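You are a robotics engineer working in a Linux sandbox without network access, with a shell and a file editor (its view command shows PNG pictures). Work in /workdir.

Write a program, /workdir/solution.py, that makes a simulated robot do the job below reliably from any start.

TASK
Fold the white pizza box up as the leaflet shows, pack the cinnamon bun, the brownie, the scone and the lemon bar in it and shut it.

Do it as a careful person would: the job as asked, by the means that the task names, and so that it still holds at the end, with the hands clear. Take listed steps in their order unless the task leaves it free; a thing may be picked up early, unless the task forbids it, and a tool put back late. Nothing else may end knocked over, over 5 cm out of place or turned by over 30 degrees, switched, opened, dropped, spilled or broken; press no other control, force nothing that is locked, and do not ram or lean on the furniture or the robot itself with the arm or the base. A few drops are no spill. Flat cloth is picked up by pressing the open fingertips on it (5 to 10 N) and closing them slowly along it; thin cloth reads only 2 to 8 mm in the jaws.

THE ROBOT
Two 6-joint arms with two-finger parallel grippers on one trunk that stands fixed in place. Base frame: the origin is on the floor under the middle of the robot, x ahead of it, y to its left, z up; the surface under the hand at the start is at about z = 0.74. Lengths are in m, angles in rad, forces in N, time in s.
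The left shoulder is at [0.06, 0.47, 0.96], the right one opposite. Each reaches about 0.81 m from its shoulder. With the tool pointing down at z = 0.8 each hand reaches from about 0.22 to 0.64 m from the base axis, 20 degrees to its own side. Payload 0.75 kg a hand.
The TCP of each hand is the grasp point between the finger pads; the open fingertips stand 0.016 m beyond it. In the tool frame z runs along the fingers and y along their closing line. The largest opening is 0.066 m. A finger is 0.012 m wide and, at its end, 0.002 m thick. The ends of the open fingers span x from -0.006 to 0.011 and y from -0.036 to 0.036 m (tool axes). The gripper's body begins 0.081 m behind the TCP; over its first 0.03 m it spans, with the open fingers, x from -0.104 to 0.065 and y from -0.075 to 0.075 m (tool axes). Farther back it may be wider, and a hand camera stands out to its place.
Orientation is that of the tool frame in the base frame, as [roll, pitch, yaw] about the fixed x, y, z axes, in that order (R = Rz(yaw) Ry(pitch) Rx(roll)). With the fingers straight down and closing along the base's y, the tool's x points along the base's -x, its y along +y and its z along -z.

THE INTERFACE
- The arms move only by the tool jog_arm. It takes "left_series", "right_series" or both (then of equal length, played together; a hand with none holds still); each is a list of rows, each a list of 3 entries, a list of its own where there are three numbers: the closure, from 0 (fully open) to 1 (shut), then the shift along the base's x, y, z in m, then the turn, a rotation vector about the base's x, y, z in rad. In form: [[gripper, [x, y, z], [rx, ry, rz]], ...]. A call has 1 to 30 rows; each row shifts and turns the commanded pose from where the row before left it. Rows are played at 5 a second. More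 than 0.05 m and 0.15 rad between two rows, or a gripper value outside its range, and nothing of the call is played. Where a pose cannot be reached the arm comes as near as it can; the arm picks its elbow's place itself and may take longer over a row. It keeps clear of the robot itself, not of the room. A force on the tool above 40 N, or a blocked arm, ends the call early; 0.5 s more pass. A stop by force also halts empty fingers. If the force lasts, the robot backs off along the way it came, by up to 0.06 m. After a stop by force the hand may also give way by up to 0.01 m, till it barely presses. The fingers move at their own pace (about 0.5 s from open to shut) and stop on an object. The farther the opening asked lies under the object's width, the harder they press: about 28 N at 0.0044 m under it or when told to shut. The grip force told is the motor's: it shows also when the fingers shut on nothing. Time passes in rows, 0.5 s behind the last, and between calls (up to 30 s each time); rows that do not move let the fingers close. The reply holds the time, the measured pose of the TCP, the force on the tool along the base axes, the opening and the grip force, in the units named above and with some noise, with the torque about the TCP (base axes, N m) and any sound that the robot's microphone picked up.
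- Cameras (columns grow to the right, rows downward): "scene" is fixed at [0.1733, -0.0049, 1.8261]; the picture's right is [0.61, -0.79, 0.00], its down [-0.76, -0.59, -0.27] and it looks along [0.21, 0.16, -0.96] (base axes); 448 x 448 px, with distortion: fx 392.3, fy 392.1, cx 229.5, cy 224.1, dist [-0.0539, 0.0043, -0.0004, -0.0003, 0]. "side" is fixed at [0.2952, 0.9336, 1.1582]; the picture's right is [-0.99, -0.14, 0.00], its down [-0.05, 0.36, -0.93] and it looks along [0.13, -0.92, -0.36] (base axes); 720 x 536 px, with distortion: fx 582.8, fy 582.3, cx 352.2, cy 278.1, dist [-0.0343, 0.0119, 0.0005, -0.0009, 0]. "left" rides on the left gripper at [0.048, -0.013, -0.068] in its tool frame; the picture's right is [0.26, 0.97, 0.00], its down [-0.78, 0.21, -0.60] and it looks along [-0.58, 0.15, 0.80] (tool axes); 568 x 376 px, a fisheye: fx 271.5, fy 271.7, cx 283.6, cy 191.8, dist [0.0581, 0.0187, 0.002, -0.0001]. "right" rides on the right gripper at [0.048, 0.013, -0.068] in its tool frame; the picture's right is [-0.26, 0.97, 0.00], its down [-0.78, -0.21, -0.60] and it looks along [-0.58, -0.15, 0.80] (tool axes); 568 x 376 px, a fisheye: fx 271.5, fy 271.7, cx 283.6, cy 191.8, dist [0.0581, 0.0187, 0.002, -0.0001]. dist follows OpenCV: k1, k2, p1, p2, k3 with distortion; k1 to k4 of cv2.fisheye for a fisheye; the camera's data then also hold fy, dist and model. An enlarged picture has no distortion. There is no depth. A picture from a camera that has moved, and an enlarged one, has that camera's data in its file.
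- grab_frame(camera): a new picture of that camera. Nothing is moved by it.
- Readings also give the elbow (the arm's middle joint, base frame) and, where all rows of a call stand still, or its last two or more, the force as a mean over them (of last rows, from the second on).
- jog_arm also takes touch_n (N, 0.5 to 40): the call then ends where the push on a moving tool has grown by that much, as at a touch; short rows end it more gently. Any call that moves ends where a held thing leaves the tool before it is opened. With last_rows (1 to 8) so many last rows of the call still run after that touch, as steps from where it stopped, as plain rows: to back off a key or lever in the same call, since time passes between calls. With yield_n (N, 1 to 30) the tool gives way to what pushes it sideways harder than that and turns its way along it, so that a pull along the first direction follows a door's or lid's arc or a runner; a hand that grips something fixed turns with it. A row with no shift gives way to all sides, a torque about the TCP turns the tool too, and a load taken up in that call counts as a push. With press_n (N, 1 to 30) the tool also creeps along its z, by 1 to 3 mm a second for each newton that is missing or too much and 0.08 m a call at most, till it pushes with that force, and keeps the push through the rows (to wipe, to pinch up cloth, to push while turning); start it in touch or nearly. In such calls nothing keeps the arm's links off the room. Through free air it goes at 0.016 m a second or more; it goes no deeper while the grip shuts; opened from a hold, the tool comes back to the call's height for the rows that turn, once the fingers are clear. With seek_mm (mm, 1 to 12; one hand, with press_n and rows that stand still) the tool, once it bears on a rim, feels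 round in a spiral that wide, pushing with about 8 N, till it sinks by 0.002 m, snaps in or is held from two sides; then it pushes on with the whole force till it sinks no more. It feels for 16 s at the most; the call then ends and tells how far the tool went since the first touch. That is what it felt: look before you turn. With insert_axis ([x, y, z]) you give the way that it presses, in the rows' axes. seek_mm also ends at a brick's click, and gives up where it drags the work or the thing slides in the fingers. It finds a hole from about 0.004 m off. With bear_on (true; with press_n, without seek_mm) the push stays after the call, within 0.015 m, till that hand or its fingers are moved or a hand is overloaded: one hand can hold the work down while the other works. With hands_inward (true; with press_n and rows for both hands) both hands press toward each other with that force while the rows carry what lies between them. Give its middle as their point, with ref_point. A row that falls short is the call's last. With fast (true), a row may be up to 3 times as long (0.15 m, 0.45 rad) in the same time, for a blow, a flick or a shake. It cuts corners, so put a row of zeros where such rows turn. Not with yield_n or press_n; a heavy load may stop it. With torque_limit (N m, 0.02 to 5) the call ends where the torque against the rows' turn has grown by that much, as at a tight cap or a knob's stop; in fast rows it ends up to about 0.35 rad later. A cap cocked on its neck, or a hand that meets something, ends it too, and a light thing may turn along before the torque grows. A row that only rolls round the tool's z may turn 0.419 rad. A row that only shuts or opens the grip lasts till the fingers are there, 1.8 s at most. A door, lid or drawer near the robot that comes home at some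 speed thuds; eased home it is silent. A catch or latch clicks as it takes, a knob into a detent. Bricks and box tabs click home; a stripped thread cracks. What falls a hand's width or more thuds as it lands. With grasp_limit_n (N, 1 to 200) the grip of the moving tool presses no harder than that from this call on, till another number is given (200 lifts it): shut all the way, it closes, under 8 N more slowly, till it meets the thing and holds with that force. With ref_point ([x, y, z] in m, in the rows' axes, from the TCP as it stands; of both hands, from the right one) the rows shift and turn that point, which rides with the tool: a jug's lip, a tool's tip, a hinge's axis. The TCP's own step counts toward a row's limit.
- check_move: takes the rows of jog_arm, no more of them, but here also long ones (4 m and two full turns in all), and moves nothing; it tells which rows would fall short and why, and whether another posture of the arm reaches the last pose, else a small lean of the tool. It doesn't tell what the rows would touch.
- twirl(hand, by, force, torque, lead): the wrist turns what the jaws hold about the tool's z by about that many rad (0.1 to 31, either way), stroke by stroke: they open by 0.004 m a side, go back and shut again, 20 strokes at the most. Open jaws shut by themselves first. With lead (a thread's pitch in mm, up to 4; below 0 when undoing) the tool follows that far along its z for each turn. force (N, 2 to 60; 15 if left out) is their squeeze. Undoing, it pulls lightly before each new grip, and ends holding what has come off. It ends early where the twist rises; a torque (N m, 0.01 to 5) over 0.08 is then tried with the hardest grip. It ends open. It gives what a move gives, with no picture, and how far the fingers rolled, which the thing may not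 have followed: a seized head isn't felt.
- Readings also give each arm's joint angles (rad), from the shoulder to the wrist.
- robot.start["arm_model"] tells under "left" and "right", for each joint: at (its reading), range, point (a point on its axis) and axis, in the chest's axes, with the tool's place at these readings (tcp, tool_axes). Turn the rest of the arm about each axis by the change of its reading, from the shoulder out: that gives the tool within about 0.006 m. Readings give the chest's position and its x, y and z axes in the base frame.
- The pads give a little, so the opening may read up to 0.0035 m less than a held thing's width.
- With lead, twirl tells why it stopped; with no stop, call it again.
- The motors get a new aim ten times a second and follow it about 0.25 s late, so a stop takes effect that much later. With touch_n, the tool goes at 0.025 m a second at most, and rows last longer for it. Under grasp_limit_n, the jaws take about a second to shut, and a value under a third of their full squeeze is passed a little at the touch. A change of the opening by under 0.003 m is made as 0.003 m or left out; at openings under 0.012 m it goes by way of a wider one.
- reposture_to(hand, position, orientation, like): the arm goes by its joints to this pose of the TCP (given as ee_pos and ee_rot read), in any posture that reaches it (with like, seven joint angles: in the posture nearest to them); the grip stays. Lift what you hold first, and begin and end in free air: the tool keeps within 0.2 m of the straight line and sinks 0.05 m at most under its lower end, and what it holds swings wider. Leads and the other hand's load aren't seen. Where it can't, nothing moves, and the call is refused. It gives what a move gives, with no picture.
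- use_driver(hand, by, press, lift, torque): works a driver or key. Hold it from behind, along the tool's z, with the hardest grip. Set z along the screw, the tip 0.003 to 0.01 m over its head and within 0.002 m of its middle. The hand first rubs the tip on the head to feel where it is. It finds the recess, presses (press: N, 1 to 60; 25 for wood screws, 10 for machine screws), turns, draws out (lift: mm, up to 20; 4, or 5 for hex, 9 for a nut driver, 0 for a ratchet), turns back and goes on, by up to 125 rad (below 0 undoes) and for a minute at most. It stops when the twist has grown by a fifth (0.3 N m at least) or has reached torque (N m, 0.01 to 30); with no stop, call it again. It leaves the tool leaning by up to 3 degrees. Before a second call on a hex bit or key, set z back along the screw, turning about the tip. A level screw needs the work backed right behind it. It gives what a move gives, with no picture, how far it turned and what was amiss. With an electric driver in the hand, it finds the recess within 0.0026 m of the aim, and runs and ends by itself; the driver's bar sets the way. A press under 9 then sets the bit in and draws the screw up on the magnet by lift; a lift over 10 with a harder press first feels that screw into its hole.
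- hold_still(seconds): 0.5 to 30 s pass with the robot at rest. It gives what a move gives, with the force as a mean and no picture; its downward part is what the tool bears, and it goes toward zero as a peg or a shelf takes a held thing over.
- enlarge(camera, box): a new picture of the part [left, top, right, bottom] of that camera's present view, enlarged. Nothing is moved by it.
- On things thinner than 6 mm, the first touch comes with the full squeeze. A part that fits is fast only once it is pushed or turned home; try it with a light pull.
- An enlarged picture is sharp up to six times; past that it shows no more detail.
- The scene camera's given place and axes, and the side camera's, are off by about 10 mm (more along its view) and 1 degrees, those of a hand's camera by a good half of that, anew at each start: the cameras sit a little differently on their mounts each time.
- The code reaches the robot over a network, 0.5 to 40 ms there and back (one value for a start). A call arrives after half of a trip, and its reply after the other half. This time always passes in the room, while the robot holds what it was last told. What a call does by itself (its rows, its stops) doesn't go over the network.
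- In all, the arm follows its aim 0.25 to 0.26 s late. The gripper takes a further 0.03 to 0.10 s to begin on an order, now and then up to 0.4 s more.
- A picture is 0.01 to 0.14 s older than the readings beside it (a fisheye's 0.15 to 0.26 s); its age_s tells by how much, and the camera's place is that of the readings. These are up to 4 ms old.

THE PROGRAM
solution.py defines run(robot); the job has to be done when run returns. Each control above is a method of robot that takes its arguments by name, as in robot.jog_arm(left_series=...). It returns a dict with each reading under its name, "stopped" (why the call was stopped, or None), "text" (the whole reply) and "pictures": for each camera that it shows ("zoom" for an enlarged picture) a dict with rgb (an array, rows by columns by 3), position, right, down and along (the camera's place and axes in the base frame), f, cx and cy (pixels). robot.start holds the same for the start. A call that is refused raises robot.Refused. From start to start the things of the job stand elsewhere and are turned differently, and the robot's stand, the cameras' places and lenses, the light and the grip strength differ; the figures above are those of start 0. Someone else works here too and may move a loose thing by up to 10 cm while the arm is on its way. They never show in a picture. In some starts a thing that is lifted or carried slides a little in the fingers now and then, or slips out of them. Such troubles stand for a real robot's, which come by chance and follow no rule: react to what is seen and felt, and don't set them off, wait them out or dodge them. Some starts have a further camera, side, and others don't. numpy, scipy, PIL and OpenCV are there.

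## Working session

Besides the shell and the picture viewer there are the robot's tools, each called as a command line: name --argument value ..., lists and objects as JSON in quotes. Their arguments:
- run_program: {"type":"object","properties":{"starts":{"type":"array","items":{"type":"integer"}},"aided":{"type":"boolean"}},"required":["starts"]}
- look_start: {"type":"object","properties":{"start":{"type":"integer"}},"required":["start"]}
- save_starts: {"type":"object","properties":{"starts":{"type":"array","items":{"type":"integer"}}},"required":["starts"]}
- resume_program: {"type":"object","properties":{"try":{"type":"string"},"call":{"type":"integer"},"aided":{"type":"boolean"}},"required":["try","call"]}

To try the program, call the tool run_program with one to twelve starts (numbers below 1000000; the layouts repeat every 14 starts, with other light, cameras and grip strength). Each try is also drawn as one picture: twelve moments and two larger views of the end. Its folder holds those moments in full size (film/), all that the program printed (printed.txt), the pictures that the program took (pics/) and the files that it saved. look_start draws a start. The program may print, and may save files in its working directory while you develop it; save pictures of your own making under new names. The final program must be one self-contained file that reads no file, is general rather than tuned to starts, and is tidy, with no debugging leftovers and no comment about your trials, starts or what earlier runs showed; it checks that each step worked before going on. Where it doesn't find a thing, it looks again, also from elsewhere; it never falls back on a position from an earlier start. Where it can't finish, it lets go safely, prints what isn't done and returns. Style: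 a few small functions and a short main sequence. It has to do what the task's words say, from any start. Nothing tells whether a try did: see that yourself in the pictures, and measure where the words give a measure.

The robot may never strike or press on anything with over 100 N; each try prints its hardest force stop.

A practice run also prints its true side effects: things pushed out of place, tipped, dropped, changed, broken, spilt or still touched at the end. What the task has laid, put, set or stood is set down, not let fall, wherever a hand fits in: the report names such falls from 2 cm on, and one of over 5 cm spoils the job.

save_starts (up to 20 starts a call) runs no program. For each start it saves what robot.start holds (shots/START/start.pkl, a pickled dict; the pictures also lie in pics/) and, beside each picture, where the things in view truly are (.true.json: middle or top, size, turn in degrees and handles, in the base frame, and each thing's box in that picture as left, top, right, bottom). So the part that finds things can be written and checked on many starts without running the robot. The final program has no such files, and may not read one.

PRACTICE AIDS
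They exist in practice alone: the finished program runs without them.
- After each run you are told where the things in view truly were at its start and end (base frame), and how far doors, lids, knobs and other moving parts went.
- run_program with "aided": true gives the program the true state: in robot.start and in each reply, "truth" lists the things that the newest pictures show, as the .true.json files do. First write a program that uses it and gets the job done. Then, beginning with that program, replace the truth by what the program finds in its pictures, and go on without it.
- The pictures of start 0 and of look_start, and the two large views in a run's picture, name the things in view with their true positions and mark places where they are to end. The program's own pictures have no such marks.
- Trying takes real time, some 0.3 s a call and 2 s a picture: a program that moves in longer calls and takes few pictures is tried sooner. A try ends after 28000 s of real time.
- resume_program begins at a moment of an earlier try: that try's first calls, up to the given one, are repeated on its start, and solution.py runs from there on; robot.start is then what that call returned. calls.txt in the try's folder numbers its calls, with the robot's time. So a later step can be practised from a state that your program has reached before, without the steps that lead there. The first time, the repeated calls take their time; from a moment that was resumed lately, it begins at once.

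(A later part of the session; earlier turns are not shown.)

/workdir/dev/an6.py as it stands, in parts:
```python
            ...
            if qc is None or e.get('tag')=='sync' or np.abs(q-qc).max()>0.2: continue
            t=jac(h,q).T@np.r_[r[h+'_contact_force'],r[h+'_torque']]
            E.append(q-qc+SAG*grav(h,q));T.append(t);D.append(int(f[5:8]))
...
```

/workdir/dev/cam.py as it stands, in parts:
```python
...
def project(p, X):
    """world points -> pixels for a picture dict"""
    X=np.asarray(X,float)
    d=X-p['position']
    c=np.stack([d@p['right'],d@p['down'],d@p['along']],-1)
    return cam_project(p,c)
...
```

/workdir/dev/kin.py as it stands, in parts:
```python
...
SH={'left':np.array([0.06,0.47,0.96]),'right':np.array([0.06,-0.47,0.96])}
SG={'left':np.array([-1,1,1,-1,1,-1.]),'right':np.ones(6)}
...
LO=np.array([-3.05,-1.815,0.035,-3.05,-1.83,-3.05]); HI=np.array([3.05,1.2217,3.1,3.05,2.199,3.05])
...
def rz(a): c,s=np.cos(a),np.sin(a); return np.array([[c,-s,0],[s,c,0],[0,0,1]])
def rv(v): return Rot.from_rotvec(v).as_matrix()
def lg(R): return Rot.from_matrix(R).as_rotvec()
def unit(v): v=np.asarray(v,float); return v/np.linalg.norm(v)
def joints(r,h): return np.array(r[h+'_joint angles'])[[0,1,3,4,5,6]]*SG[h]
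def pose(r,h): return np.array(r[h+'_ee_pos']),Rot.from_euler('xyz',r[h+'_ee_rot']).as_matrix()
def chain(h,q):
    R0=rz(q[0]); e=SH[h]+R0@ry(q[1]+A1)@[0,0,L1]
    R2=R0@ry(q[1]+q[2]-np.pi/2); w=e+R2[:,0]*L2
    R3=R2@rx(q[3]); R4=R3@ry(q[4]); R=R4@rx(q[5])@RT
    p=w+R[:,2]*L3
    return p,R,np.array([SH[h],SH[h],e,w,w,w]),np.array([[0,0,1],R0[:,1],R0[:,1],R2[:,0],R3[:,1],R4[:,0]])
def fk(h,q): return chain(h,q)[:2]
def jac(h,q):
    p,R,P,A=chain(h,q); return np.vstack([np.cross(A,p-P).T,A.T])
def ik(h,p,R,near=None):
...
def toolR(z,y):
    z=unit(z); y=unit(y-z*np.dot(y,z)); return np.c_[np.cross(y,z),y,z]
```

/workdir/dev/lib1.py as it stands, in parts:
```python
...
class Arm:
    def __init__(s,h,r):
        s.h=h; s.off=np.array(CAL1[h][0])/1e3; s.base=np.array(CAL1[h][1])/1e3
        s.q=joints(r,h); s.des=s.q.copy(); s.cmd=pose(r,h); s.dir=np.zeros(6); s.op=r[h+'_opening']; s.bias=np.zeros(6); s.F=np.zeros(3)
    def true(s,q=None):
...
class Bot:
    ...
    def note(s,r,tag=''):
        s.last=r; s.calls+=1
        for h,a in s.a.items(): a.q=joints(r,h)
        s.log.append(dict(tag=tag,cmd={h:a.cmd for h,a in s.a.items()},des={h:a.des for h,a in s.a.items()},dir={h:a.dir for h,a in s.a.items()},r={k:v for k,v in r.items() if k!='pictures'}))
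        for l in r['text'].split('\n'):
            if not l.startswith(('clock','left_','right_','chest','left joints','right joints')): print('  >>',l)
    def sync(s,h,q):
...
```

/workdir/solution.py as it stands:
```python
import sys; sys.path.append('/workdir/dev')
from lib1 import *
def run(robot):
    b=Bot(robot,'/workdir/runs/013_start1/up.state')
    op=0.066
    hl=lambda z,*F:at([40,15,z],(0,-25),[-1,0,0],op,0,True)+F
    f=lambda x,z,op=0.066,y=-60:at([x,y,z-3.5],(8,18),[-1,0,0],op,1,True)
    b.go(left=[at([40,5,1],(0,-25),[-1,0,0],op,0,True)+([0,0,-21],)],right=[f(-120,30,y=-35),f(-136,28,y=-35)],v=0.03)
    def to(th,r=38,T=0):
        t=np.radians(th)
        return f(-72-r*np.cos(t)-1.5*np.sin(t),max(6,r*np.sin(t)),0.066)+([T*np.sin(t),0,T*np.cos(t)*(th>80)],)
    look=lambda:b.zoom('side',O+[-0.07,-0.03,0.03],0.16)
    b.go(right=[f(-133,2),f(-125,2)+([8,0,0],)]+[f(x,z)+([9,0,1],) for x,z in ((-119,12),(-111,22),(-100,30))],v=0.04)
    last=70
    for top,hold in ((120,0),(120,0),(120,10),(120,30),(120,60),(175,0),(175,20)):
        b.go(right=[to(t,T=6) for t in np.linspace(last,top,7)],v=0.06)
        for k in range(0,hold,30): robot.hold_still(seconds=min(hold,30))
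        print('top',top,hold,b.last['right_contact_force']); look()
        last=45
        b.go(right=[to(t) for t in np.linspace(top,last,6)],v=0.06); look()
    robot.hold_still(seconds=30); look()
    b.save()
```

resume_program --try "013_start1" --call 20 --aided true

```text
start 1: the program ran to its end; ended at 208 s after 37 calls; force stops 1, the hardest at 40 N; side effects: bun box is still touched; picture: runs/019_start1/film.png
truly, at the start (base frame, m): white pizza box middle [0.39, 0.006, 0.741], turned 180.0 degrees; cinnamon bun middle [0.442, 0.301, 0.762], turned 17.0 degrees; white pizza box inside top [0.39, 0.004, 0.743], turned 180.0 degrees; brownie middle [0.356, 0.277, 0.761], turned 23.0 degrees; scone middle [0.328, 0.365, 0.763], turned 37.0 degrees; lemon bar middle [0.414, 0.39, 0.76], turned 102.0 degrees; white pizza box right side middle [0.287, 0.006, 0.741], turned to -0.0 degrees (shut 90.0, open 0.0); white pizza box right back ear middle [0.287, -0.101, 0.741], turned to 0.0 degrees (shut 90.0, open 0.0); white pizza box right front ear middle [0.288, 0.114, 0.741], turned to -0.0 degrees (shut 90.0, open 0.0); white pizza box back wall middle [0.389, -0.101, 0.741], turned to -0.0 degrees (shut 90.0, open 0.0); white pizza box front wall middle [0.39, 0.113, 0.741], turned to -0.0 degrees (shut 90.0, open 0.0); white pizza box wall top middle [0.39, 0.142, 0.741], turned to -0.0 degrees (shut 90.0, open 0.0); white pizza box right lid wing middle [0.298, -0.206, 0.741], turned to 0.0 degrees (shut 90.0, open 0.0); white pizza box left side middle [0.492, 0.006, 0.741], turned to -0.0 degrees (shut 90.0, open 0.0); white pizza box inner wall middle [0.39, 0.171, 0.741], turned to 0.0 degrees (shut 90.0, open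 0.0); white pizza box lid middle [0.389, -0.203, 0.741], turned to 0.0 degrees (shut 90.0, open 0.0)
truly, at the end (base frame, m): white pizza box middle [0.402, 0.012, 0.742], turned -176.0 degrees; cinnamon bun middle [0.442, 0.301, 0.762], turned 17.0 degrees; white pizza box inside top [0.402, 0.01, 0.743], turned -176.0 degrees; brownie middle [0.356, 0.277, 0.761], turned 23.0 degrees; scone middle [0.328, 0.365, 0.763], turned 37.0 degrees; lemon bar middle [0.414, 0.39, 0.76], turned 102.0 degrees; white pizza box right back ear middle [0.324, -0.1, 0.766], turned to -9.2 degrees (shut 90.0, open 0.0); white pizza box left side middle [0.504, 0.019, 0.742], turned to 0.0 degrees (shut 90.0, open 0.0); white pizza box right side middle [0.321, 0.007, 0.767], turned to 79.2 degrees (shut 90.0, open 0.0); white pizza box front wall middle [0.395, 0.119, 0.742], turned to 0.0 degrees (shut 90.0, open 0.0); white pizza box left front ear middle [0.497, 0.126, 0.742], turned to 0.0 degrees (shut 90.0, open 0.0); white pizza box back wall middle [0.41, -0.095, 0.741], turned to -0.0 degrees (shut 90.0, open 0.0); white pizza box wall top middle [0.393, 0.148, 0.742], turned to -0.0 degrees (shut 90.0, open 0.0); white pizza box left back ear middle [0.511, -0.087, 0.742], turned to 0.0 degrees (shut 90.0, open 0.0); white pizza box right front ear middle [0.309, 0.113, 0.766], turned to -9.2 degrees (shut 90.0, open 0.0); white pizza box inner wall middle [0.391, 0.176, 0.742], turned to -0.0 degrees (shut 90.0, open 0.0)
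truly, parts that move: white pizza box right side turns from 90 (shut) to 0 (open) degrees: -0 at the start, -0 to 145.2 on the way, 79.2 at the end; white pizza box right back ear turns from 90 (shut) to 0 (open) degrees: 0 at the start, -26.1 to 0 on the way, -9.2 at the end; white pizza box right front ear turns from 90 (shut) to 0 (open) degrees: -0 at the start, -26.1 to -0 on the way, -9.2 at the end; white pizza box back wall turns from 90 (shut) to 0 (open) degrees: -0 at the start, -0 to -0 on the way, -0 at the end; white pizza box front wall turns from 90 (shut) to 0 (open) degrees: -0 at the start, -0 to 0.1 on the way, 0 at the end; white pizza box wall top turns from 90 (shut) to 0 (open) degrees: -0 at the start, -0 to -0 on the way, -0 at the end; white pizza box right lid wing turns from 90 (shut) to 0 (open) degrees: 0 at the start, 0 to 0 on the way, 0 at the end; white pizza box left side turns from 90 (shut) to 0 (open) degrees: -0 at the start, -0 to -0 on the way, 0 at the end
top 120 0 [-6.4, -3.0, 5.2]
   T1 BOX[0.398, 0.011, 0.741],-178,0 rbe=0 ls=0 bw=0 rs=114 fw=0 lfe=0 wt=0 lbe=0 rfe=0 iw=0
   T2 BOX[0.398, 0.011, 0.741],-178,0 rbe=0 ls=0 rs=57 fw=0 bw=0 lfe=0 wt=0 lbe=0 rlw=0 iw=0
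top 120 0 [-6.9, -3.1, 5.3]
   T3 BOX[0.398, 0.011, 0.741],-178,0 rbe=0 ls=0 bw=0 rs=118 fw=0 lfe=0 wt=0 rfe=0 lbe=0 l=0
   T4 BOX[0.398, 0.011, 0.741],-178,0 rbe=0 rs=60 ls=0 fw=0 bw=0 lfe=0 wt=0 lbe=0 rlw=0 iw=0
top 120 10 [-5.2, -3.4, 4.5]
   T5 BOX[0.399, 0.011, 0.741],-178,0 rbe=0 ls=0 bw=0 rs=122 fw=0 lfe=0 wt=0 rfe=0 lbe=0 l=0
   T6 BOX[0.399, 0.011, 0.741],-178,0 rbe=0 rs=72 ls=0 fw=0 bw=0 lfe=0 wt=0 lbe=0 rfe=0 rlw=0
top 120 30 [-6.1, -4.2, 4.3]
   T7 BOX[0.399, 0.011, 0.741],-177,0 rbe=0 ls=0 bw=0 rs=122 fw=0 lfe=0 wt=0 rfe=0 lbe=0 l=0
   T8 BOX[0.399, 0.011, 0.741],-177,0 rbe=0 ls=0 rs=72 fw=0 bw=0 lfe=0 wt=0 lbe=0 rfe=0 rlw=0
top 120 60 [-5.8, -3.8, 3.6]
   T9 BOX[0.399, 0.011, 0.741],-177,0 rbe=0 ls=0 bw=0 rs=124 fw=0 lfe=0 wt=0 rfe=0 lbe=0 l=0
   T10 BOX[0.399, 0.011, 0.741],-177,0 rbe=0 ls=0 rs=73 fw=0 bw=0 lfe=0 wt=0 lbe=0 rfe=0 rlw=0
  >> stops so far: 1, the hardest at 40 N
  >> stopped in row 12 (right hand): the force on the tool passed its limit at 40 N (the readings are from after the stop); the commanded pose is now the measured one
STOP stopped in row 12 (right hand): the force on the tool passed its limit at 40 N (the readings are from after the stop); the commanded pose is now the measured one
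top 175 0 [-0.5, -1.5, 6.3]
   T11 BOX[0.399, 0.012, 0.741],-177,0 rbe=-26 bw=0 ls=0 rs=145 fw=0 lfe=0 wt=0 lbe=0 rfe=-26 l=0
  >> stops so far: 1, the hardest at 40 N
   T12 BOX[0.402, 0.012, 0.742],-176,0 rbe=-9 ls=0 rs=79 fw=0 lfe=0 bw=0 wt=0 lbe=0 rfe=-9 iw=0
  >> stops so far: 1, the hardest at 40 N
top 175 20 [-3.9, -4.1, 2.2]
   T13 BOX[0.402, 0.012, 0.742],-176,0 bw=0 ls=0 rbe=-9 rs=79 fw=0 lfe=0 wt=0 lbe=0 l=0 rfe=-9
  >> stops so far: 1, the hardest at 40 N
   T14 BOX[0.402, 0.012, 0.741],-176,0 rbe=-9 ls=0 rs=79 fw=0 lfe=0 bw=0 wt=0 lbe=0 rfe=-9 iw=0
   T15 BOX[0.402, 0.012, 0.742],-176,0 rbe=-9 ls=0 rs=79 fw=0 lfe=0 bw=0 wt=0 lbe=0 rfe=-9 iw=0
```

```bash
cd /workdir; cat dev/tops.py; python3 dev/tops.py "[8,9,10,12,3,6]" "(0.36,-0.17,-10)" && echo ok
```

```text
import sys; sys.path.append('dev')
from blank import *
import pickle
ims=[]; x0,y0,yaw=eval(sys.argv[2]); TP=np.load('dev/trueposes.npy')
for s in eval(sys.argv[1]):
    st=pickle.load(open('shots/%d/start.pkl'%s,'rb')); p=st['pictures']['scene']
    res=0.002; im=topview(p,0.74,0.1,0.8,-0.62,0.3,res)[:,:,::-1].copy()
    f=lambda x,y:(int((0.3-y)/res),int((0.8-x)/res))
    for x in np.arange(0.1,0.95,0.1):
        for y in np.arange(-0.6,0.61,0.1): cv2.circle(im,f(x,y),1,(0,0,255),-1)
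    out=np.r_[HALF,HALF[::-1]*[-1,1]]
    for (a,b,c),col in (((x0,y0,np.radians(yaw)),(0,0,255)),(TP[s],(255,255,0))):
        W=out@rz(c)[:2,:2].T+[a,b]; cv2.polylines(im,[np.array([f(*w) for w in W])],True,col)
    cv2.circle(im,f(0.06,0.47),int(0.65/res),(0,255,0),1)
    cv2.line(im,f(0.2,-0.6),f(0.2,0.6),(255,0,0))
    cv2.putText(im,str(s),(5,25),0,0.8,(0,0,255),2); ims.append(im)
cv2.imwrite('tmp/m.png',np.vstack([np.hstack(ims[i:i+3]) for i in range(0,len(ims),3)]))
ok
```

View /workdir/tmp/m.png

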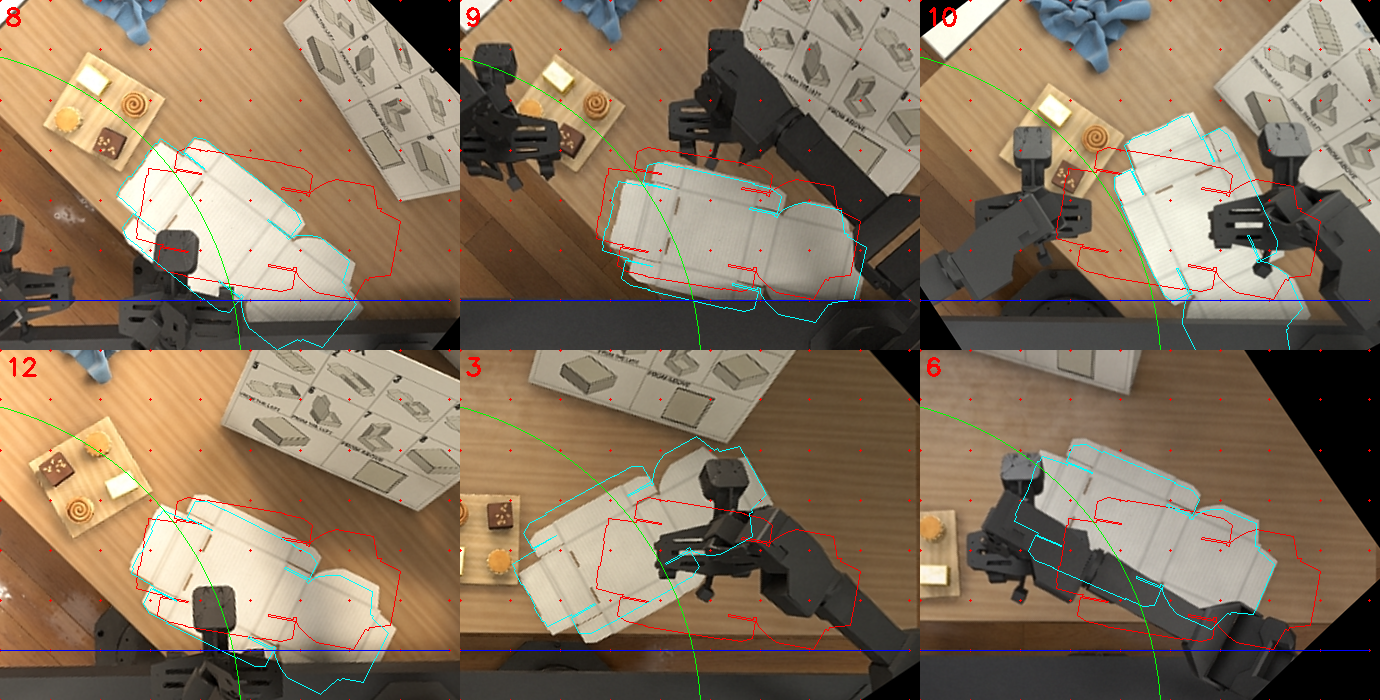

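```bash
cd /workdir; cat runs/011_start1/solution.py; cat runs/013_start1/solution.py; grep -v '^   T' runs/013_start1/printed.txt | cut -c1-170 | head -20; cat dev/an3.py dev/an4.py
```

```text
import sys; sys.path.append('/workdir/dev')
from lib1 import *
def run(robot):
    b=Bot(robot); b.park(); b.R.side=1
    op=0.066
    hl=lambda z,*F:at([40,5,z],(0,-25),[-1,0,0],op,0,True)+F
    f=lambda x,z,*F:at([x,-35,z],(8,15),[-1,0,0],op,1,True)+F
    b.swing(left=hl(40),right=f(-133,40))
    b.go(left=[hl(10),hl(1)],right=[f(-129,10),f(-129,-4,[0,0,-3])],v=0.05)
    b.go(left=[hl(1,[0,0,-22])],v=0.05); b.show('left')
    look=lambda:b.zoom('side',O+[-0.1,-0.03,0.025],0.14)
    look(); b.mark('down')
    b.go(left=[hl(1,[-8,0,-22])],right=[f(-127,-4,[9,0,-3])],v=0.02); b.show('left'); b.show('right','',1); look()
    def to(th,N,L,r=51):
        t=np.radians(th)
        return f(-76.6-r*np.cos(t),r*np.sin(t)-3,[N,0,L])
    for a in ((5,9,3),(10,9,3),(20,7,2),(30,5,2)):
        b.go(right=[to(*a)],v=0.02); b.show('right',str(a),1); look()
    b.mark('up')
    b.go(left=[hl(1,[0,0,-22])],right=[f(-140,20)],v=0.03); look()
    robot.hold_still(seconds=5); look()
    b.save()
import sys; sys.path.append('/workdir/dev')
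from lib1 import *
def run(robot):
    b=Bot(robot,'/workdir/runs/011_start1/down.state')
    op=0.066
    hl=lambda z,*F:at([40,5,z],(0,-25),[-1,0,0],op,0,True)+F
    f=lambda x,z,*F:at([x,-35,z],(8,15),[-1,0,0],op,1,True)+F
    look=lambda:b.zoom('side',O+[-0.11,-0.03,0.015],0.08)
    b.go(right=[f(-127,-4,F) for F in ([0,0,-12],[5,0,-12],[10,0,-14],[18,0,-14])],left=[hl(1,[-13,0,-27])],v=0.02); b.show('right','',1); b.show('left')
    look()
    def to(th,N,T,r=51):
        t=np.radians(th)
        return f(-75-r*np.cos(t),r*np.sin(t)-4,[N*np.cos(t)+T*np.sin(t),0,T*np.cos(t)-N*np.sin(t)])
    for a in ((0,18,-5),(8,18,4),(16,18,6),(24,18,6),(32,18,6),(40,16,6)):
        b.go(right=[to(*a)],v=0.03); b.show('right',str(a),1); look()
    b.mark('up')
    b.go(right=[f(-140,30)],v=0.03); look()
    robot.hold_still(seconds=5); look()
    b.save()
 r 12.5 tip [-126.5  -39.    -2.2] low -3.8 err [ 0.5 -4.   0.2] eq [ -3  -4   4  -6  10 -11] F [-18.4, -4.2, 5.7] op 0.066
 l 12.5 tip [38.5  4.3  4.2] low 1.8 err [-1.5 -0.7  0.9] eq [-2 -5  7 -4 -5  5] F [11.3, 1.6, 35.4] op 0.0658
(0, 18, -5) r 13.4 tip [-126.1  -39.    -2. ] low -3.6 err [-0.1 -4.   0.3] eq [ -4  -5   6   3   9 -15] F [-21.3, -9.2, -0.5] op 0.066
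(8, 18, 4) r 14.4 tip [-126.   -38.9    0.5] low -1.0 err [-0.5 -3.9 -4.2] eq [-3  8  0  0  9 -5] F [-20.3, -6.3, -4.6] op 0.066
(16, 18, 6) r 15.3 tip [-125.   -39.     7.6] low 6.1 err [-1.  -4.  -4.1] eq [-2  6  4 -1  5 -8] F [-19.6, -3.7, -4.6] op 0.066
(24, 18, 6) r 16.3 tip [-124.4  -39.3   13.5] low 11.9 err [-2.8 -4.3 -4.9] eq [ 0  7  5  3  7 -8] F [-20.2, -4.8, -2.3] op 0.066
(32, 18, 6) r 17.2 tip [-121.3  -39.4   19.5] low 17.9 err [-3.  -4.4 -5.2] eq [ 1  6  7  0  5 -2] F [-19.5, -4.6, -0.1] op 0.066
(40, 16, 6) r 18.2 tip [-117.6  -39.    26.9] low 25.4 err [-3.5 -4.  -3.5] eq [ 3  2  7  0  8 -4] F [-18.0, -6.0, 3.3] op 0.066
MARK up call 14
  >> stops so far: 1, the hardest at 44 N
  >> stopped in row 4 (left hand): the force on the tool passed its limit at 44 N (the readings are from after the stop); the commanded pose is now the measured one
STOP stopped in row 4 (left hand): the force on the tool passed its limit at 44 N (the readings are from after the stop); the commanded pose is now the measured one
import sys; sys.path.append('dev')
from blank import *
import pickle,glob
from scipy.optimize import least_squares
np.set_printoptions(linewidth=200,suppress=True,precision=1)
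bp=np.load('dev/trueposes.npy')[1]
P,N,ID=edge_points(); Rb=rz(bp[2]); W=P@Rb.T+[bp[0],bp[1],0.74]; NW=N@Rb.T
def fit(p):
    blue=cv2.GaussianBlur(p['rgb'][...,2].astype('f4'),(0,0),0.7)
    C0=np.c_[p['right'],p['down'],p['along']]; C0=Rot.from_matrix(C0).as_matrix()
    pr=lambda x,X: cam_project(p,(X-p['position']-x[:3])@(rv(x[3:])@C0))
    white=np.percentile(blue,90)
    best=None
    # coarse search over rotation
    S=[]
    bl=cv2.GaussianBlur(np.clip((blue/white-0.6)*4,0,1),(0,0),2.5)
    for a in np.arange(-8,8.1,1):
        for b in np.arange(-8,8.1,1):
          for c in (-4,0,4):
            x=np.r_[0,0,0,C0@np.radians([a,b,c])]
            u=pr(x,W[::3]);n=pr(x,W[::3]+NW[::3]*1e-3)-u; n/=np.linalg.norm(n,axis=1)[:,None]
            v=sample(bl,np.stack([u-5*n,u+5*n],1)); S.append((np.nansum(v[:,0]-v[:,1]),x))
    x=max(S,key=lambda s:s[0])[1]
    for reach in (14,10,6,4,3,2):
        Wv=W.copy(); side=np.sum((p['position']+x[:3]-W)*NW,1)>0
        u=pr(x,Wv);n=pr(x,Wv+NW*1e-3)-u; t=pr(x,Wv+np.cross(NW,[0,0,1])*1e-3)-u
        n2=np.c_[-t[:,1],t[:,0]]; n2*=np.sign(np.sum(n*n2,1))[:,None]; n=n2/np.linalg.norm(n2,axis=1)[:,None]
        off,inner,outer,g=find_edges(blue,u,n,reach)
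        ok=(inner>0.7*white)&(inner-outer>0.12*white)&(outer>0.2*white)
        tgt=u+n*off[:,None]
        o=least_squares(lambda x:np.r_[np.sum((pr(x,Wv[ok])-tgt[ok])*n[ok],1),x[:3]*30,x[3:]*3],x,loss='cauchy',f_scale=reach/5)
        x=o.x
    r=o.fun[:-6]
    im=cv2.resize(p['rgb'][:,:,::-1],None,fx=2,fy=2)
    for q,k in zip(pr(x,W),ok):
        if np.abs(q).max()<2000: cv2.circle(im,(int(q[0]*2+.5),int(q[1]*2+.5)),1,(0,0,255) if k else (255,0,0),-1)
    return x,C0,ok.sum(),np.median(np.abs(r)),im,ID[ok],r
out=[];ims=[]
for f in sorted(glob.glob('runs/004_start1/0*_[lr]*.pkl')):
    p,e,_=pickle.load(open(f,'rb')); h='left' if 'left' in f else 'right'
    x,C0,n,r,im,ids,rs=fit(p); tp,R=pose(e['r'],h); tip=tp+0.016*R[:,2]
    dt=x[:3]+(rv(x[3:])-np.eye(3))@(tip-p['position'])
    print(f[-14:],n,'%.2f'%r,'dcam',x[:3]*1000,'rot',np.degrees(x[3:]),'rot tool',np.degrees(R.T@x[3:]),'dtip',dt*1000,'mount',R.T@(p['position']-tp)*1000)
    out.append((h,e['r'],p['position']+x[:3],rv(x[3:])@C0,n,r,{k:v for k,v in p.items() if k!='rgb'})); ims.append(cv2.resize(im,None,fx=0.7,fy=0.7,interpolation=cv2.INTER_AREA))
pickle.dump(out,open('tmp/cal.pkl','wb'))
cv2.imwrite('tmp/m2.png',np.vstack([np.hstack(ims[0:2]),np.hstack(ims[18:20])]))
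import sys; sys.path.append('dev')
from kin import *
import pickle
from scipy.optimize import least_squares
np.set_printoptions(linewidth=200,suppress=True,precision=1)
C=pickle.load(open(sys.argv[1] if len(sys.argv)>1 else 'tmp/cal.pkl','rb'))
def grav(h,q):
    p,R,P,A=chain(h,q); e,w=P[2],P[3]
    pts=[(SH[h]+e)/2,(e+w)/2,w+R[:,2]*0.1-R[:,0]*0.02]; up=[2,4,6]; ms=[0.8,0.9,0.85]
    t=np.zeros(6)
    for c,u,m in zip(pts,up,ms): t[:u]-=np.cross(A[:u],c-P[:u])[:,2]*m*9.81
    return t
for h in SH:
    s=1 if h=='right' else -1
    mp=np.array([0.048,0.013*s,-0.068]); 
    D=[c for c in C if c[0]==h and c[5]<0.3]
    MR=Rot.from_matrix([pose(c[1],h)[1].T@np.c_[c[6]['right'],c[6]['down'],c[6]['along']] for c in D]).mean().as_matrix()
    print(h,np.round(MR.T,4).tolist())
    Q=[ik(h,c[6]['position']-np.c_[c[6]['right'],c[6]['down'],c[6]['along']]@MR.T@mp,Rot.from_matrix(np.c_[c[6]['right'],c[6]['down'],c[6]['along']]@MR.T).as_matrix()) for c in D]
    print('mount',np.mean([fk(h,joints(c[1],h))[1].T@(c[6]['position']-fk(h,joints(c[1],h))[0]) for c in D],0)*1000)
    G=[grav(h,q) for q in Q]
    def res(x,use):
        x=x*use; r=[]
        for c,q,g in zip(D,Q,G):
            p,R=fk(h,q+x[:6]+x[12:18]*g+x[18:24]*np.tanh(g/0.03)+x[30:36]*q)
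            p=SH[h]+rv(x[27:30])@(p-SH[h])+x[24:27]; R=rv(x[27:30])@R
            cp=p+R@(mp+x[6:9]); cR=R@rv(x[9:12])@MR
            d=lg(c[3]@cR.T)
            r.append(np.r_[c[2]-cp+np.cross(d,p-cp),d*0.1])
        return np.array(r)
    for name,idx in (('off+mount',range(12)),('+grav',range(18)),('+backlash',[*range(12),*range(18,24)]),('+base',[*range(12),*range(24,30)]),('+gain',[*range(12),*range(30,36)]),('grav+base',[*range(18),*range(24,30)]),('all',range(36))):
        use=np.zeros(36); use[list(idx)]=1
        o=least_squares(lambda x:np.r_[res(x,use).ravel(),x*np.r_[[0.01]*6,[0.1]*3,[0.05]*3,[0.02]*12,[0.05]*12]],np.zeros(36))
        r=res(o.x,use)*1000
        print(name,'rms',np.sqrt((r**2).mean(0)),[ (o.x[i:i+6]*1000).round(1).tolist() for i in range(0,36,6) if use[i]])
        if name=='+grav': print(np.c_[r,np.array(Q)])
```

```bash
cd /workdir; cat > dev/model.py <<'EOF'
import numpy as np
from kin import *
TABLE=0.74
def _panels():
    def both(half): return half+[(-x,y) for x,y in half[::-1]]
    P={'floor':(None,(0,0),(0,0),both([(76.6,81.6),(76.6,-81.6)])),
       'front':('floor',(0,81.6),(0,1),both([(78.1,132.6),(78.1,81.6)])),
       'rim':('front',(0,132.6),(0,1),both([(73.9,139.4),(73.9,132.6)])),
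       'inner':('rim',(0,139.4),(0,1),both([(24,187.2),(27,190.3),(57,190.3),(60,187.2),(70.8,187.2),(73.9,139.4)])),
       'back':('floor',(0,-81.6),(0,-1),both([(76.6,-81.6),(76.6,-132.4)])),
       'lid':('back',(0,-132.4),(0,-1),both([(72.4,-132.4),(72.4,-285)])),
       'flap':('lid',(0,-285),(0,-1),both([(66.8,-285),(55,-325.8)]))}
    for s,n in ((-1,'N'),(1,'F')):
        def m(pts,t=1): return [(s*x,t*y) for x,y in pts][::s*t]
        P['side'+n]=('floor',(s*76.6,0),(s,0),m([(76.6,78.3),(127.7,78.3),(127.7,-78.3),(76.6,-78.3)]))
        for t,e in ((1,'f'),(-1,'b')):
            P['ear'+n+e]=('side'+n,(0,t*78.2),(0,t),m([(79.7,136.7),(115.5,136.7),(125.8,116.8),(125.8,78.2),(79.7,78.2)],t))
        P['wing'+n]=('lid',(s*72.2,0),(s,0),m([(72.2,-138.2),(80,-140),(88.5,-145.5),(96,-153.7),(105.5,-167.5),(114.8,-185.7),(114.8,-260.2),(72.2,-277)]))
    return P
PANELS=_panels()
def frames(ang):
    """each panel's (R,t): flat blank coordinates (mm) -> box frame"""
    T={}
    for n,(par,o,d,_) in PANELS.items():
        if par is None: T[n]=(np.eye(3),np.zeros(3)); continue
        o=np.array([*o,1.5]); R=rv(np.radians(ang.get(n,0))*np.array([d[1],-d[0],0.])); A,a=T[par]
        T[n]=(A@R,A@(o-R@o)+a)
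    return T
def polys(ang,z=1.5):
    return {n:np.c_[PANELS[n][3],np.full(len(PANELS[n][3]),z)]@R.T+t for n,(R,t) in frames(ang).items()}
NAMES={'right side':'sideN','left side':'sideF','right front ear':'earNf','right back ear':'earNb','left front ear':'earFf','left back ear':'earFb','front wall':'front','wall top':'rim','inner wall':'inner','back wall':'back','lid':'lid','right lid wing':'wingN','left lid wing':'wingF','lid flap':'flap'}
EOF
cat > dev/clear.py <<'EOF'
"""clearance checks and drawings (development only)"""
import numpy as np, cv2
from scipy.spatial import cKDTree
from model import *
def _box(x0,x1,y0,y1,z0,z1,st=0.006):
    g=[np.linspace(a,b,max(2,int((b-a)/st)+2)) for a,b in ((x0,x1),(y0,y1),(z0,z1))]
    P=np.stack(np.meshgrid(*g,indexing='ij'),-1).reshape(-1,3)
    e=np.zeros(len(P),bool)
    for k in range(3): e|=(P[:,k]==g[k][0])|(P[:,k]==g[k][-1])
    return P[e]
BODY={'rail':_box(-.02,.03,-.075,.075,-.111,-.078),'house':_box(-.028,.028,-.03,.03,-.2,-.111),'d405':np.r_[_box(-.118,-.065,-.022,.022,-.155,-.098),_box(-.07,-.02,-.015,.015,-.14,-.11)]}
def _finger():
    P=[]
    zs=[-.078,-.055,-.035,.016]
    for z in np.linspace(-.078,.016,24):
        x0,x1,y0,y1=[np.interp(z,zs,v) for v in ([-.016,-.016,-.012,-.0015],[.03,.033,.026,.0095],[.007,.007,.005,0],[.028,.028,.023,.0015])]
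        P+=[[x,y,z] for x in np.linspace(x0,x1,6) for y in (y0,y1)]+[[x,(y0+y1)/2,z] for x in (x0,x1)]
    return np.array(P)
FING=_finger()
def parts(h,p,R,op,q=None):
    s=0.013*(1 if h=='right' else -1)
    D=dict(BODY,fish=_box(.03,.065,s-.014,s+.014,-.095,-.06))
    D['f+']=FING+[0,op/2,0]; D['f-']=(FING+[0,op/2,0])*[1,-1,1]
    D={k:v@R.T+p for k,v in D.items()}
    if q is not None:
        _,_,P,_=chain(h,q); e,w=P[2],P[3]; a=unit(w-e); u=unit(np.cross(a,[0.1,0.2,1])); v=np.cross(a,u)
        D['fore']=np.array([e+t*(w-e)+0.033*(np.cos(k)*u+np.sin(k)*v) for t in np.linspace(0,1.08,30) for k in np.arange(12)*0.524])
    return D
def handhand(A,B):
    best=(9,'')
    for a,P in A.items():
        t=cKDTree(P)
        for b,Q in B.items(): best=min(best,(t.query(Q)[0].min(),a+'/'+b))
    return best
def static(A):
    best=(9,'')
    for a,P in A.items():
        if a[0]=='f' and a[1] in '+-': d=9
        else: d=P[:,2].min()-TABLE
        best=min(best,(d,a+'/table'))
        dx,dz=P[:,0]-0.2,P[:,2]-0.833
        best=min(best,(np.where((dx<0)&(dz<0),np.maximum(dx,dz),np.hypot(np.maximum(dx,0),np.maximum(dz,0))).min(),a+'/platform'))
    return best
def tobox(P,fr): return (P-[fr[0],fr[1],TABLE])@rz(fr[2])*1000
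def topanels(A,fr,ang,thr=8):
    out=[]
    for n,(R,t) in frames(ang).items():
        poly=np.array(PANELS[n][3],'f4')
        for a,P in A.items():
            L=(tobox(P,fr)-t)@R; dz=np.abs(L[:,2]-1.5)-1.5
            k=(dz<thr)&(L[:,:2]>poly.min(0)-thr).all(1)&(L[:,:2]<poly.max(0)+thr).all(1)
            if not k.any(): continue
            dp=np.array([-cv2.pointPolygonTest(poly,(float(x),float(y)),True) for x,y in L[k,:2]])
            d=np.hypot(np.maximum(dp,0),np.maximum(dz[k],0)).min()
            if d<thr: out.append((round(d),a+'/'+n))
    return sorted(out)
def draw(hands,fr,ang,title='',k=0.8,size=(400,300)):
    ims=[]
    for ax,org in (((1,0),(0.58,0.5)),((1,2),(0.58,0.92)),((0,2),(0.5,0.92))):
        im=np.full((size[1],size[0],3),255,'u1')
        sg=np.array([1,1 if ax[1]==0 else -1])
        f=lambda P:(P[:,ax]*sg*k+np.array(org)*size).astype('i4')
        for h,A in hands.items():
            for P in A.values(): cv2.polylines(im,[cv2.convexHull(f(tobox(P,fr)))],True,(200,60,0) if h=='left' else (0,0,200))
        for P in polys(ang).values(): cv2.polylines(im,[f(P)],True,(0,130,0))
        cv2.rectangle(im,(0,0),size,(0,0,0)); ims.append(im)
    cv2.putText(ims[0],title,(3,14),0,0.45,(0,0,0))
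    return np.hstack(ims)
EOF
cat > dev/lib2.py <<'EOF'
import numpy as np, cv2, pickle, time
from scipy.optimize import least_squares
from kin import *
from cam import *
from model import *
np.set_printoptions(linewidth=200,suppress=True,precision=1)
H=('left','right')
FRIC=np.array([3,14,11,4,3,7])*1e-3; KJ=np.array([80,220,200,65,100,30.]); SAG=np.array([0,2.7,2.5,15,11,0])*1e-3
CAL1={'left':([-19.2,10.6,-9.9,66.1,-52.0,-25.4],[-11.5,-3.7,-1.2,1.9,-5.9,-0.8]),'right':([-19.3,5.2,1.8,49.3,22.8,-8.5],[3.6,-0.8,-4.3,2.7,-12.2,-0.8])}
class Unreachable(Exception): pass
def grav(h,q):
    p,R,P,A=chain(h,q); e,w=P[2],P[3]; t=np.zeros(6)
    for c,u,m in zip([(SH[h]+e)/2,(e+w)/2,w+R[:,2]*0.1-R[:,0]*0.02],[2,4,6],[0.8,0.9,0.85]): t[:u]+=np.cross(A[:u],c-P[:u])[:,2]*m*9.81
    return t
def tipof(op,side=0): return np.array([0.004,side*op/2,0.016])
class Aim:
    """a fingertip (side: -1, 1; 0: between them) at P, base frame"""
    def __init__(s,P,R,op,side=0,F=(0,0,0)): s.P,s.R,s.op,s.side,s.F=np.array(P,float),R,op,side,np.array(F,float)
    def tcp(s): return s.P-s.R@tipof(s.op,s.side)
    def toward(s,o,u):
        return Aim(s.P+u*(o.P-s.P),rv(u*lg(o.R@s.R.T))@s.R,s.op+u*(o.op-s.op),s.side+u*(o.side-s.side),s.F+u*(o.F-s.F))
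    def up(s,d): return Aim(s.P+[0,0,d/1000],s.R,s.op,s.side)
    def push(s,F): return Aim(s.P,s.R,s.op,s.side,F)
def orient(lean,close):
    return toolR([np.tan(np.radians(lean[0])),np.tan(np.radians(lean[1])),-1],np.array([*close,0.]))
class Box:
    def __init__(s,pose): s.pose=np.array(pose,float); s.ang={n:0. for n in PANELS}
    def world(s,X): return np.array(X,float)@rz(s.pose[2]).T/1000+[s.pose[0],s.pose[1],TABLE]
    def aim(s,X,R,op=0,side=0,F=(0,0,0)):
        B=rz(s.pose[2]); drop=5.5*abs(R[2,0])+1.5*abs(R[2,1])
        return Aim(s.world(np.array(X)+[0,0,drop]),B@R,op/1000,side,B@np.array(F,float))
class Arm:
    def __init__(s,h,r):
        s.h=h; s.off=np.array(CAL1[h][0])/1e3; s.base=np.array(CAL1[h][1])/1e3
        s.base[2]+={'left':0.001,'right':0.003}[h]
        s.q=joints(r,h); s.dir=np.zeros(6); s.reset(pose(r,h),r[h+'_opening'])
    def reset(s,cmd,op):
        s.cmd=cmd; s.des=s.q.copy(); s.sent=s.q.copy(); p,R=s.true(); s.aim=Aim(p+R@tipof(op),R,op)
    def true(s,q=None):
        p,R=fk(s.h,(s.q if q is None else q)+s.off); B=rv(s.base[3:])
        return SH[s.h]+B@(p-SH[s.h])+s.base[:3],B@R
    def solve(s,a):
        B=rv(s.base[3:]); q=ik(s.h,SH[s.h]+B.T@(a.tcp()-s.base[:3]-SH[s.h]),B.T@a.R)
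        if q is None or (q-s.off<LO).any() or (q-s.off>HI).any() or q[2]-s.off[2]<0.42: raise Unreachable('%s hand, %s %s'%(s.h,a.P*1000,q if q is None else q.round(2).tolist()))
        return q-s.off
    def command(s,q,a):
        want=q+jac(s.h,q).T@np.r_[a.F,np.cross(a.R@tipof(a.op,a.side),a.F)]/KJ
        s.dir=np.clip(s.dir+(want-s.sent)/0.001,-1,1); s.sent=want; s.des=q; s.aim=a
        return fk(s.h,want+FRIC*s.dir+SAG*grav(s.h,q))
    def error(s):
        p,R=s.true(); return p+R@tipof(s.aim.op,s.aim.side)-s.aim.P
class Bot:
    def __init__(s,robot,resume=None,calls=0):
        s.r=robot; s.last=robot.start; s.n=0; s.calls=0; s.dry=hasattr(robot,'dry')
        if resume: s.a,s.fixed,s.box,s.calls=pickle.load(open(resume,'rb'))
        else:
            s.a={h:Arm(h,s.last) for h in H}; s.fixed={c:robot.start['pictures'].get(c) for c in ('scene','side')}; s.box=Box([0.3897,0.0061,0])
        s.L,s.R=s.a['left'],s.a['right']
    def mark(s,name):
        if not s.dry: pickle.dump((s.a,s.fixed,s.box,s.calls),open(name+'.state','wb')); print('MARK',name,'call',s.calls)
    def note(s,r):
        s.last=r; s.calls+=1
        for h,a in s.a.items(): a.q=joints(r,h)
        for l in r['text'].split('\n'):
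            if l and not l.startswith(('clock','left_','right_','chest','left joints','right joints','stops so far')): print('  >>',r['clock'],l[:150])
        return r
    def sync(s,h,q):
        p,R=fk(h,q)
        s.note(s.r.reposture_to(hand=h,position=p.tolist(),orientation=Rot.from_matrix(R).as_euler('xyz').tolist(),like=np.insert(q*SG[h],2,0).tolist()))
        s.a[h].reset((p,R),s.a[h].aim.op)
    def play(s,steps,**kw):
        rows={h:[] for h in steps[0]}
        for st in steps:
            mv={}
            for h,(q,a) in st.items():
                arm=s.a[h]; p,R=arm.command(q,a); mv[h]=p-arm.cmd[0],lg(R@arm.cmd[1].T); arm.cmd=(p,R)
            n=1+int(max(max(np.linalg.norm(d)/0.049,np.linalg.norm(t)/0.147) for d,t in mv.values()))
            for h,(d,t) in mv.items(): rows[h]+=[[float(np.clip(1-st[h][1].op/0.066,0,1)),(d/n).tolist(),(t/n).tolist()]]*n
            if s.dry: s.r.see(s)
        for i in range(0,len(next(iter(rows.values()))),30):
            r=s.note(s.r.jog_arm(**{h+'_series':x[i:i+30] for h,x in rows.items()},**kw))
            if r['stopped']:
                for h in H: s.a[h].reset(pose(r,h),s.a[h].aim.op)
                return r['stopped']
    def go(s,v=100,w=0.7,kw={},**ways):
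        steps=[]; at={h:s.a[h].aim for h in ways}
        for k in range(max(map(len,ways.values()))):
            to={h:x[min(k,len(x)-1)] for h,x in ways.items()}
            n=int(np.ceil(max(max(np.linalg.norm(b.tcp()-at[h].tcp())*5000/v,np.linalg.norm(lg(b.R@at[h].R.T))*5/w,abs(b.op-at[h].op)/0.022,np.linalg.norm(b.F-at[h].F)/5,0.5) for h,b in to.items())))
            for u in np.arange(1,n+1)/n:
                mid={h:at[h].toward(b,u) for h,b in to.items()}
                steps.append({h:(s.a[h].solve(a),a) for h,a in mid.items()})
            at=to
        return s.play(steps,**kw)
    def swing(s,**to):
        Q={h:(s.a[h].des,s.a[h].solve(a)) for h,a in to.items()}
        n=2+int(max(max(np.abs(b-a).max()/0.12,np.linalg.norm(fk(h,a)[0]-fk(h,b)[0])/0.04) for h,(a,b) in Q.items()))
        return s.play([{h:(a+u*(b-a),to[h]) for h,(a,b) in Q.items()} for u in np.arange(1,n+1)/n])
    def wait(s,t): s.note(s.r.hold_still(seconds=t))
    def show(s,t='',hs=H):
        if s.dry: return
        r=s.last; B=rz(s.box.pose[2])
        print(t,r['clock'],*['| %s err %s F %s op %.1f'%(h[0],B.T@s.a[h].error()*1000,(-B.T@r[h+'_contact_force']).round().astype(int),r[h+'_opening']*1000) for h in hs])
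    def pic(s,cam,name='',box=None):
        r=s.r.enlarge(camera=cam,box=[int(b) for b in box]) if box is not None else s.r.grab_frame(camera=cam)
        p=r['pictures']['zoom' if box is not None else cam]; s.calls+=1
        s.n+=1; name='%03d_%s%s'%(s.n,name,cam[:2])
        cv2.imwrite('z'+name+'.png',p['rgb'][:,:,::-1])
        s.absorb(r.get('truth') or [])
        pickle.dump(dict(p=p,cam=cam,q={h:a.q for h,a in s.a.items()},op={h:s.last[h+'_opening'] for h in H},truth=r.get('truth'),pose=s.box.pose,ang=s.box.ang),open(name+'.pkl','wb'))
        return p
    def absorb(s,T):
        obs={}; s.seen={}
        for t in T:
            n=NAMES.get(t['name'][16:])
            if n: s.box.ang[n]=t['now']; obs[n]=t['centre']; s.seen[n]=t['now']
            elif t['name']=='white pizza box': obs['floor']=t['centre']; s.tilt=t['tilt']; yaw=t['yaw']
        if 'floor' not in obs: return
        F=frames(s.box.ang); C={}
        for n in obs:
            if n=='floor' or PANELS[n][0] in obs:
                P=np.array(PANELS[n][3]); C[n]=F[n][0]@np.r_[(P.min(0)+P.max(0))/2,1.5]+F[n][1]
        y0=s.box.pose[2]+(np.radians(yaw-180)-s.box.pose[2]+np.pi)%(2*np.pi)-np.pi
        s.box.pose=least_squares(lambda x:np.r_[np.ravel([(rz(x[2])@C[n]/1000)[:2]+x[:2]-obs[n][:2] for n in C]),(x[2]-y0)*0.08],np.r_[obs['floor'][:2],y0],loss='soft_l1',f_scale=0.0005).x
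    def zoom(s,cam,X,size,name=''):
        if s.dry: return
        p=s.fixed[cam]; hh,ww=p['rgb'].shape[:2]; X=s.box.world(X)
        u,v=project(p,X); a=min(size*p['f']/np.linalg.norm(X-p['position'])/2,ww/2); b=a*hh/ww
        u=np.clip(u,a,ww-a); v=np.clip(v,b,hh-b)
        return s.pic(cam,name,[u-a,v-b,u+a,v+b])
    def look(s,name,X=(0,0,20),size=0.34,cam='scene',**expect):
        s.box.ang.update(expect)
        if s.dry: return s.r.snap(s,name)
        s.zoom(cam,X,size,name)
        print('   T%d %s'%(s.n,name),s.box.pose*[1000,1000,180/np.pi],' '.join('%s=%d'%kv for kv in s.seen.items() if abs(kv[1])>1),'tilt %d'%s.tilt if getattr(s,'tilt',0) else '')
    def park(s):
        for h in H: s.sync(h,np.array([0.5*(1 if h=='right' else -1),-0.1,1.7,0,1.3,0]))
EOF
cat > dev/dry.py <<'EOF'
import sys; sys.path.append('/workdir/dev')
from lib2 import *
import clear as C
class Dry:
    dry=True
    def __init__(s):
        s.start=pickle.load(open('/workdir/shots/1/start.pkl','rb')); s.st=dict(s.start,text='',stopped=None); s.ims=[]; s.worst={}; s.rows=0; s.q={}
    def hands(s,b): return {h:C.parts(h,*a.true(a.des),a.aim.op,a.des+a.off) for h,a in b.a.items()}
    def see(s,b):
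        s.rows+=1; A=s.hands(b); w=s.worst
        for h,a in b.a.items():
            w[h[0]]=min(w.get(h[0],(9,'')),C.static(A[h])); s.st[h+'_joint angles']=np.insert(a.des*SG[h],2,0); s.q.setdefault(h,[]).append(a.des)
        if s.rows%2==0 and np.linalg.norm(b.L.true(b.L.des)[0]-b.R.true(b.R.des)[0])<0.4: w['hh']=min(w.get('hh',(9,'')),C.handhand(A['left'],A['right']))
    def snap(s,b,name):
        A=s.hands(b); s.worst['hh']=min(s.worst.get('hh',(9,'')),C.handhand(A['left'],A['right']))
        Q={h:np.array(q) for h,q in s.q.items()}
        print('%-8s'%name,'%3.0fs'%(s.rows*0.2),' '.join('%d:%s'%(v[0]*1000,v[1]) for k,v in s.worst.items() if v[0]<0.03),'|',*['%s el%.2f p%.2f r%.1f..%.1f'%(h[0],q[:,2].min(),q[:,4].min(),q[:,5].min(),q[:,5].max()) for h,q in Q.items()],'|',*[h[0]+':'+','.join('%d:%s'%x for x in C.topanels(A[h],b.box.pose,b.box.ang)) for h in H])
        s.worst={}; s.q={}; s.ims.append((name,C.draw(A,b.box.pose,b.box.ang,name)))
    def jog_arm(s,**k): return s.st
    def hold_still(s,seconds): s.rows+=int(seconds*5); return s.st
    def reposture_to(s,hand,like,**k): s.st[hand+'_joint angles']=like; return s.st
    def save(s,names):
        ims=[im for n,im in s.ims if n in names]
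        if ims: cv2.imwrite('/workdir/tmp/m.png',np.vstack(ims))
EOF
cat > dev/steps.py <<'EOF'
from lib2 import *
sin=lambda d:np.sin(np.radians(d)); cos=lambda d:np.cos(np.radians(d))
X_,Y_=np.array([1,0]),np.array([0,1])
def rise(b,*hands,z=110):
    b.go(v=150,**{h:[b.a[h].aim.push((0,0,0)),b.a[h].aim.up(max(0,z-(b.a[h].aim.P[2]-TABLE)*1000))] for h in hands})
def slide(b,goal):
    box=b.box; L,R=orient((0,-25),X_),orient((0,10),X_)
    at=lambda z,F:dict(left=box.aim((0,160,z),L,50,0,(0,0,F)),right=box.aim((0,-100,z),R,50,0,(0,0,F)))
    b.swing(**at(60,0)); b.go(**{h:[a,at(3,-10)[h]] for h,a in at(3,0).items()})
    start=box.pose.copy(); way=[]
    for u in np.linspace(0,1,6):
        box.pose=start+u*(goal-start); w=at(3,-10); way.append(w)
        for a in w.values(): a.F[:2]=4*unit(goal[:2]-start[:2])
    b.go(v=60,**{h:[w[h] for w in way]+[at(3,0)[h]] for h in H}); b.show('slid')
    rise(b,*H,z=60); b.look('slid')
def side(b,s):
    box=b.box; n='side'+'NF'[s>0]
    hold=lambda z,*F:box.aim((-22*s,60,z),orient((0,-40),X_),50,0,*F)
    R=orient((-8*s,20),X_)
    def tip(u,z,Y,op=66,out=0,up=0): return box.aim((s*(76.6+u),Y,z),R,op,s,(s*out,0,up))
    def arc(t,r,Y,op,N,T): return tip(r*cos(t)+1.5*sin(t),r*sin(t),Y,op,-N*cos(t)-T*sin(t),T*cos(t)-N*sin(t))
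    Y=30
    b.go(v=150,left=[hold(65)],right=[tip(57,65,Y)])
    b.go(left=[hold(3),hold(3,(0,0,-20))],right=[tip(57,8,Y),tip(56,0,Y,up=-8)],v=70); b.show('down'); b.look('dn'+n)
    b.go(v=30,left=[hold(3,(0,0,-20)),hold(3,(10*s,0,-20))],right=[tip(51,0,Y,out=-5,up=-12),tip(51,0,Y,out=-18,up=-12)]); b.show('in')
    b.go(v=30,right=[tip(50,0,Y,out=-18,up=-4)]+[arc(t,49.5,Y,66,18,6) for t in (8,16,24,32,40)]); b.show('up'); b.look('up'+n,**{n:35})
    b.go(v=60,left=[hold(3,(0,0,-20))],right=[tip(48,30,Y),tip(60,28,Y),tip(58,2,Y-15)]); b.look('rest'+n,**{n:14})
    Y=10
    b.go(v=40,left=[hold(3,(4*s,0,-20))],right=[tip(48,2,Y,50,-8),tip(42,12,Y,50,-9,1),tip(34,22,Y,45,-9,1),tip(23,30,Y,40,-9,1)]+[arc(t,38,Y,op,0,6) for t,op in ((75,35),(90,30),(105,30),(120,30),(135,30))])
    b.wait(5); b.show('over'); b.look('over'+n,**{n:130})
    b.go(v=80,left=[hold(3,(0,0,-15))],right=[arc(t,r,Y,op,0,0) for t,r,op in ((110,38,35),(85,40,45),(65,42,50))]+[tip(18,70,Y,50)])
    rise(b,'left',z=65); b.look('done'+n,**{n:78})
def ear(b,s,t):
    box=b.box; n='ear'+'NF'[s>0]+'bf'[t>0]; R=orient((0,12),X_)
    out=22/np.tan(np.radians(box.ang['side'+'NF'[s>0]]))
    tip=lambda u,v,op,z=22:box.aim((s*(76.6+out-u),t*(78.2+v)+4,z),R,op,-s)
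    b.go(v=150,right=[b.R.aim.up(0),tip(-28,38,4,75)]); b.go(v=80,right=[tip(-28,38,4)]); b.look('at'+n)
    b.go(v=60,right=[tip(-10,38,18),tip(15,36,43),tip(30,18,58),tip(35,0,63),tip(35,-20,63),tip(32,-32,56),tip(26,-34,30)])
    b.wait(4); b.show('pinch',['right']); b.look('pin'+n,**{n:145})
    b.go(v=80,right=[tip(38,-20,60),tip(40,-12,62,75)]); b.look('done'+n,**{n:88})
def ears(b):
    hold=lambda z,*F:b.box.aim((0,172,z),orient((0,-40),X_),60,0,*F)
    b.go(v=150,left=[hold(65),hold(10)]); b.go(left=[hold(3,(0,0,-12))])
    for s,t in ((1,1),(1,-1),(-1,-1),(-1,1)): ear(b,s,t)
    rise(b,'left',z=65)
EOF
cat > tmp/d1.py <<'EOF'
import sys; sys.path.append('/workdir/dev')
from dry import *
from steps import *
r=Dry(); b=Bot(r); b.park()
try:
    slide(b,np.array([0.385,float(sys.argv[1]),0])); side(b,-1); side(b,1); ears(b)
finally: r.save(sys.argv[2:])
EOF
time python3 tmp/d1.py -0.235 oversideN upsideF oversideF atearNf
```

```text
slid      11s  | l el0.93 p0.61 r0.1..1.7 r el1.55 p0.51 r0.1..2.3 | l: r:Traceback (most recent call last):
  File "/workdir/tmp/d1.py", line 6, in <module>
    slide(b,np.array([0.385,float(sys.argv[1]),0])); side(b,-1); side(b,1); ears(b)
                                                     ~~~~^^^^^^
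  File "/workdir/dev/steps.py", line 23, in side
    b.go(v=150,left=[hold(65)],right=[tip(57,65,Y)])
    ~~~~^^^^^^^^^^^^^^^^^^^^^^^^^^^^^^^^^^^^^^^^^^^^
  File "/workdir/dev/lib2.py", line 92, in go
    steps.append({h:(s.a[h].solve(a),a) for h,a in mid.items()})
                     ~~~~~~~~~~~~^^^
  File "/workdir/dev/lib2.py", line 44, in solve
    if q is None or (q-s.off<LO).any() or (q-s.off>HI).any() or q[2]-s.off[2]<0.42: raise Unreachable('%s hand, %s %s'%(s.h,a.P*1000,q if q is None else q.round(2).tolist()))
                                                                                    ^^^^^^^^^^^^^^^^^^^^^^^^^^^^^^^^^^^^^^^^^^^^^^^^^^^^^^^^^^^^^^^^^^^^^^^^^^^^^^^^^^^^^^^^^^
lib2.Unreachable: left hand, [ 403.3 -158.3  807.1] None

real	0m0.986s
user	0m1.033s
sys	0m0.072s
```

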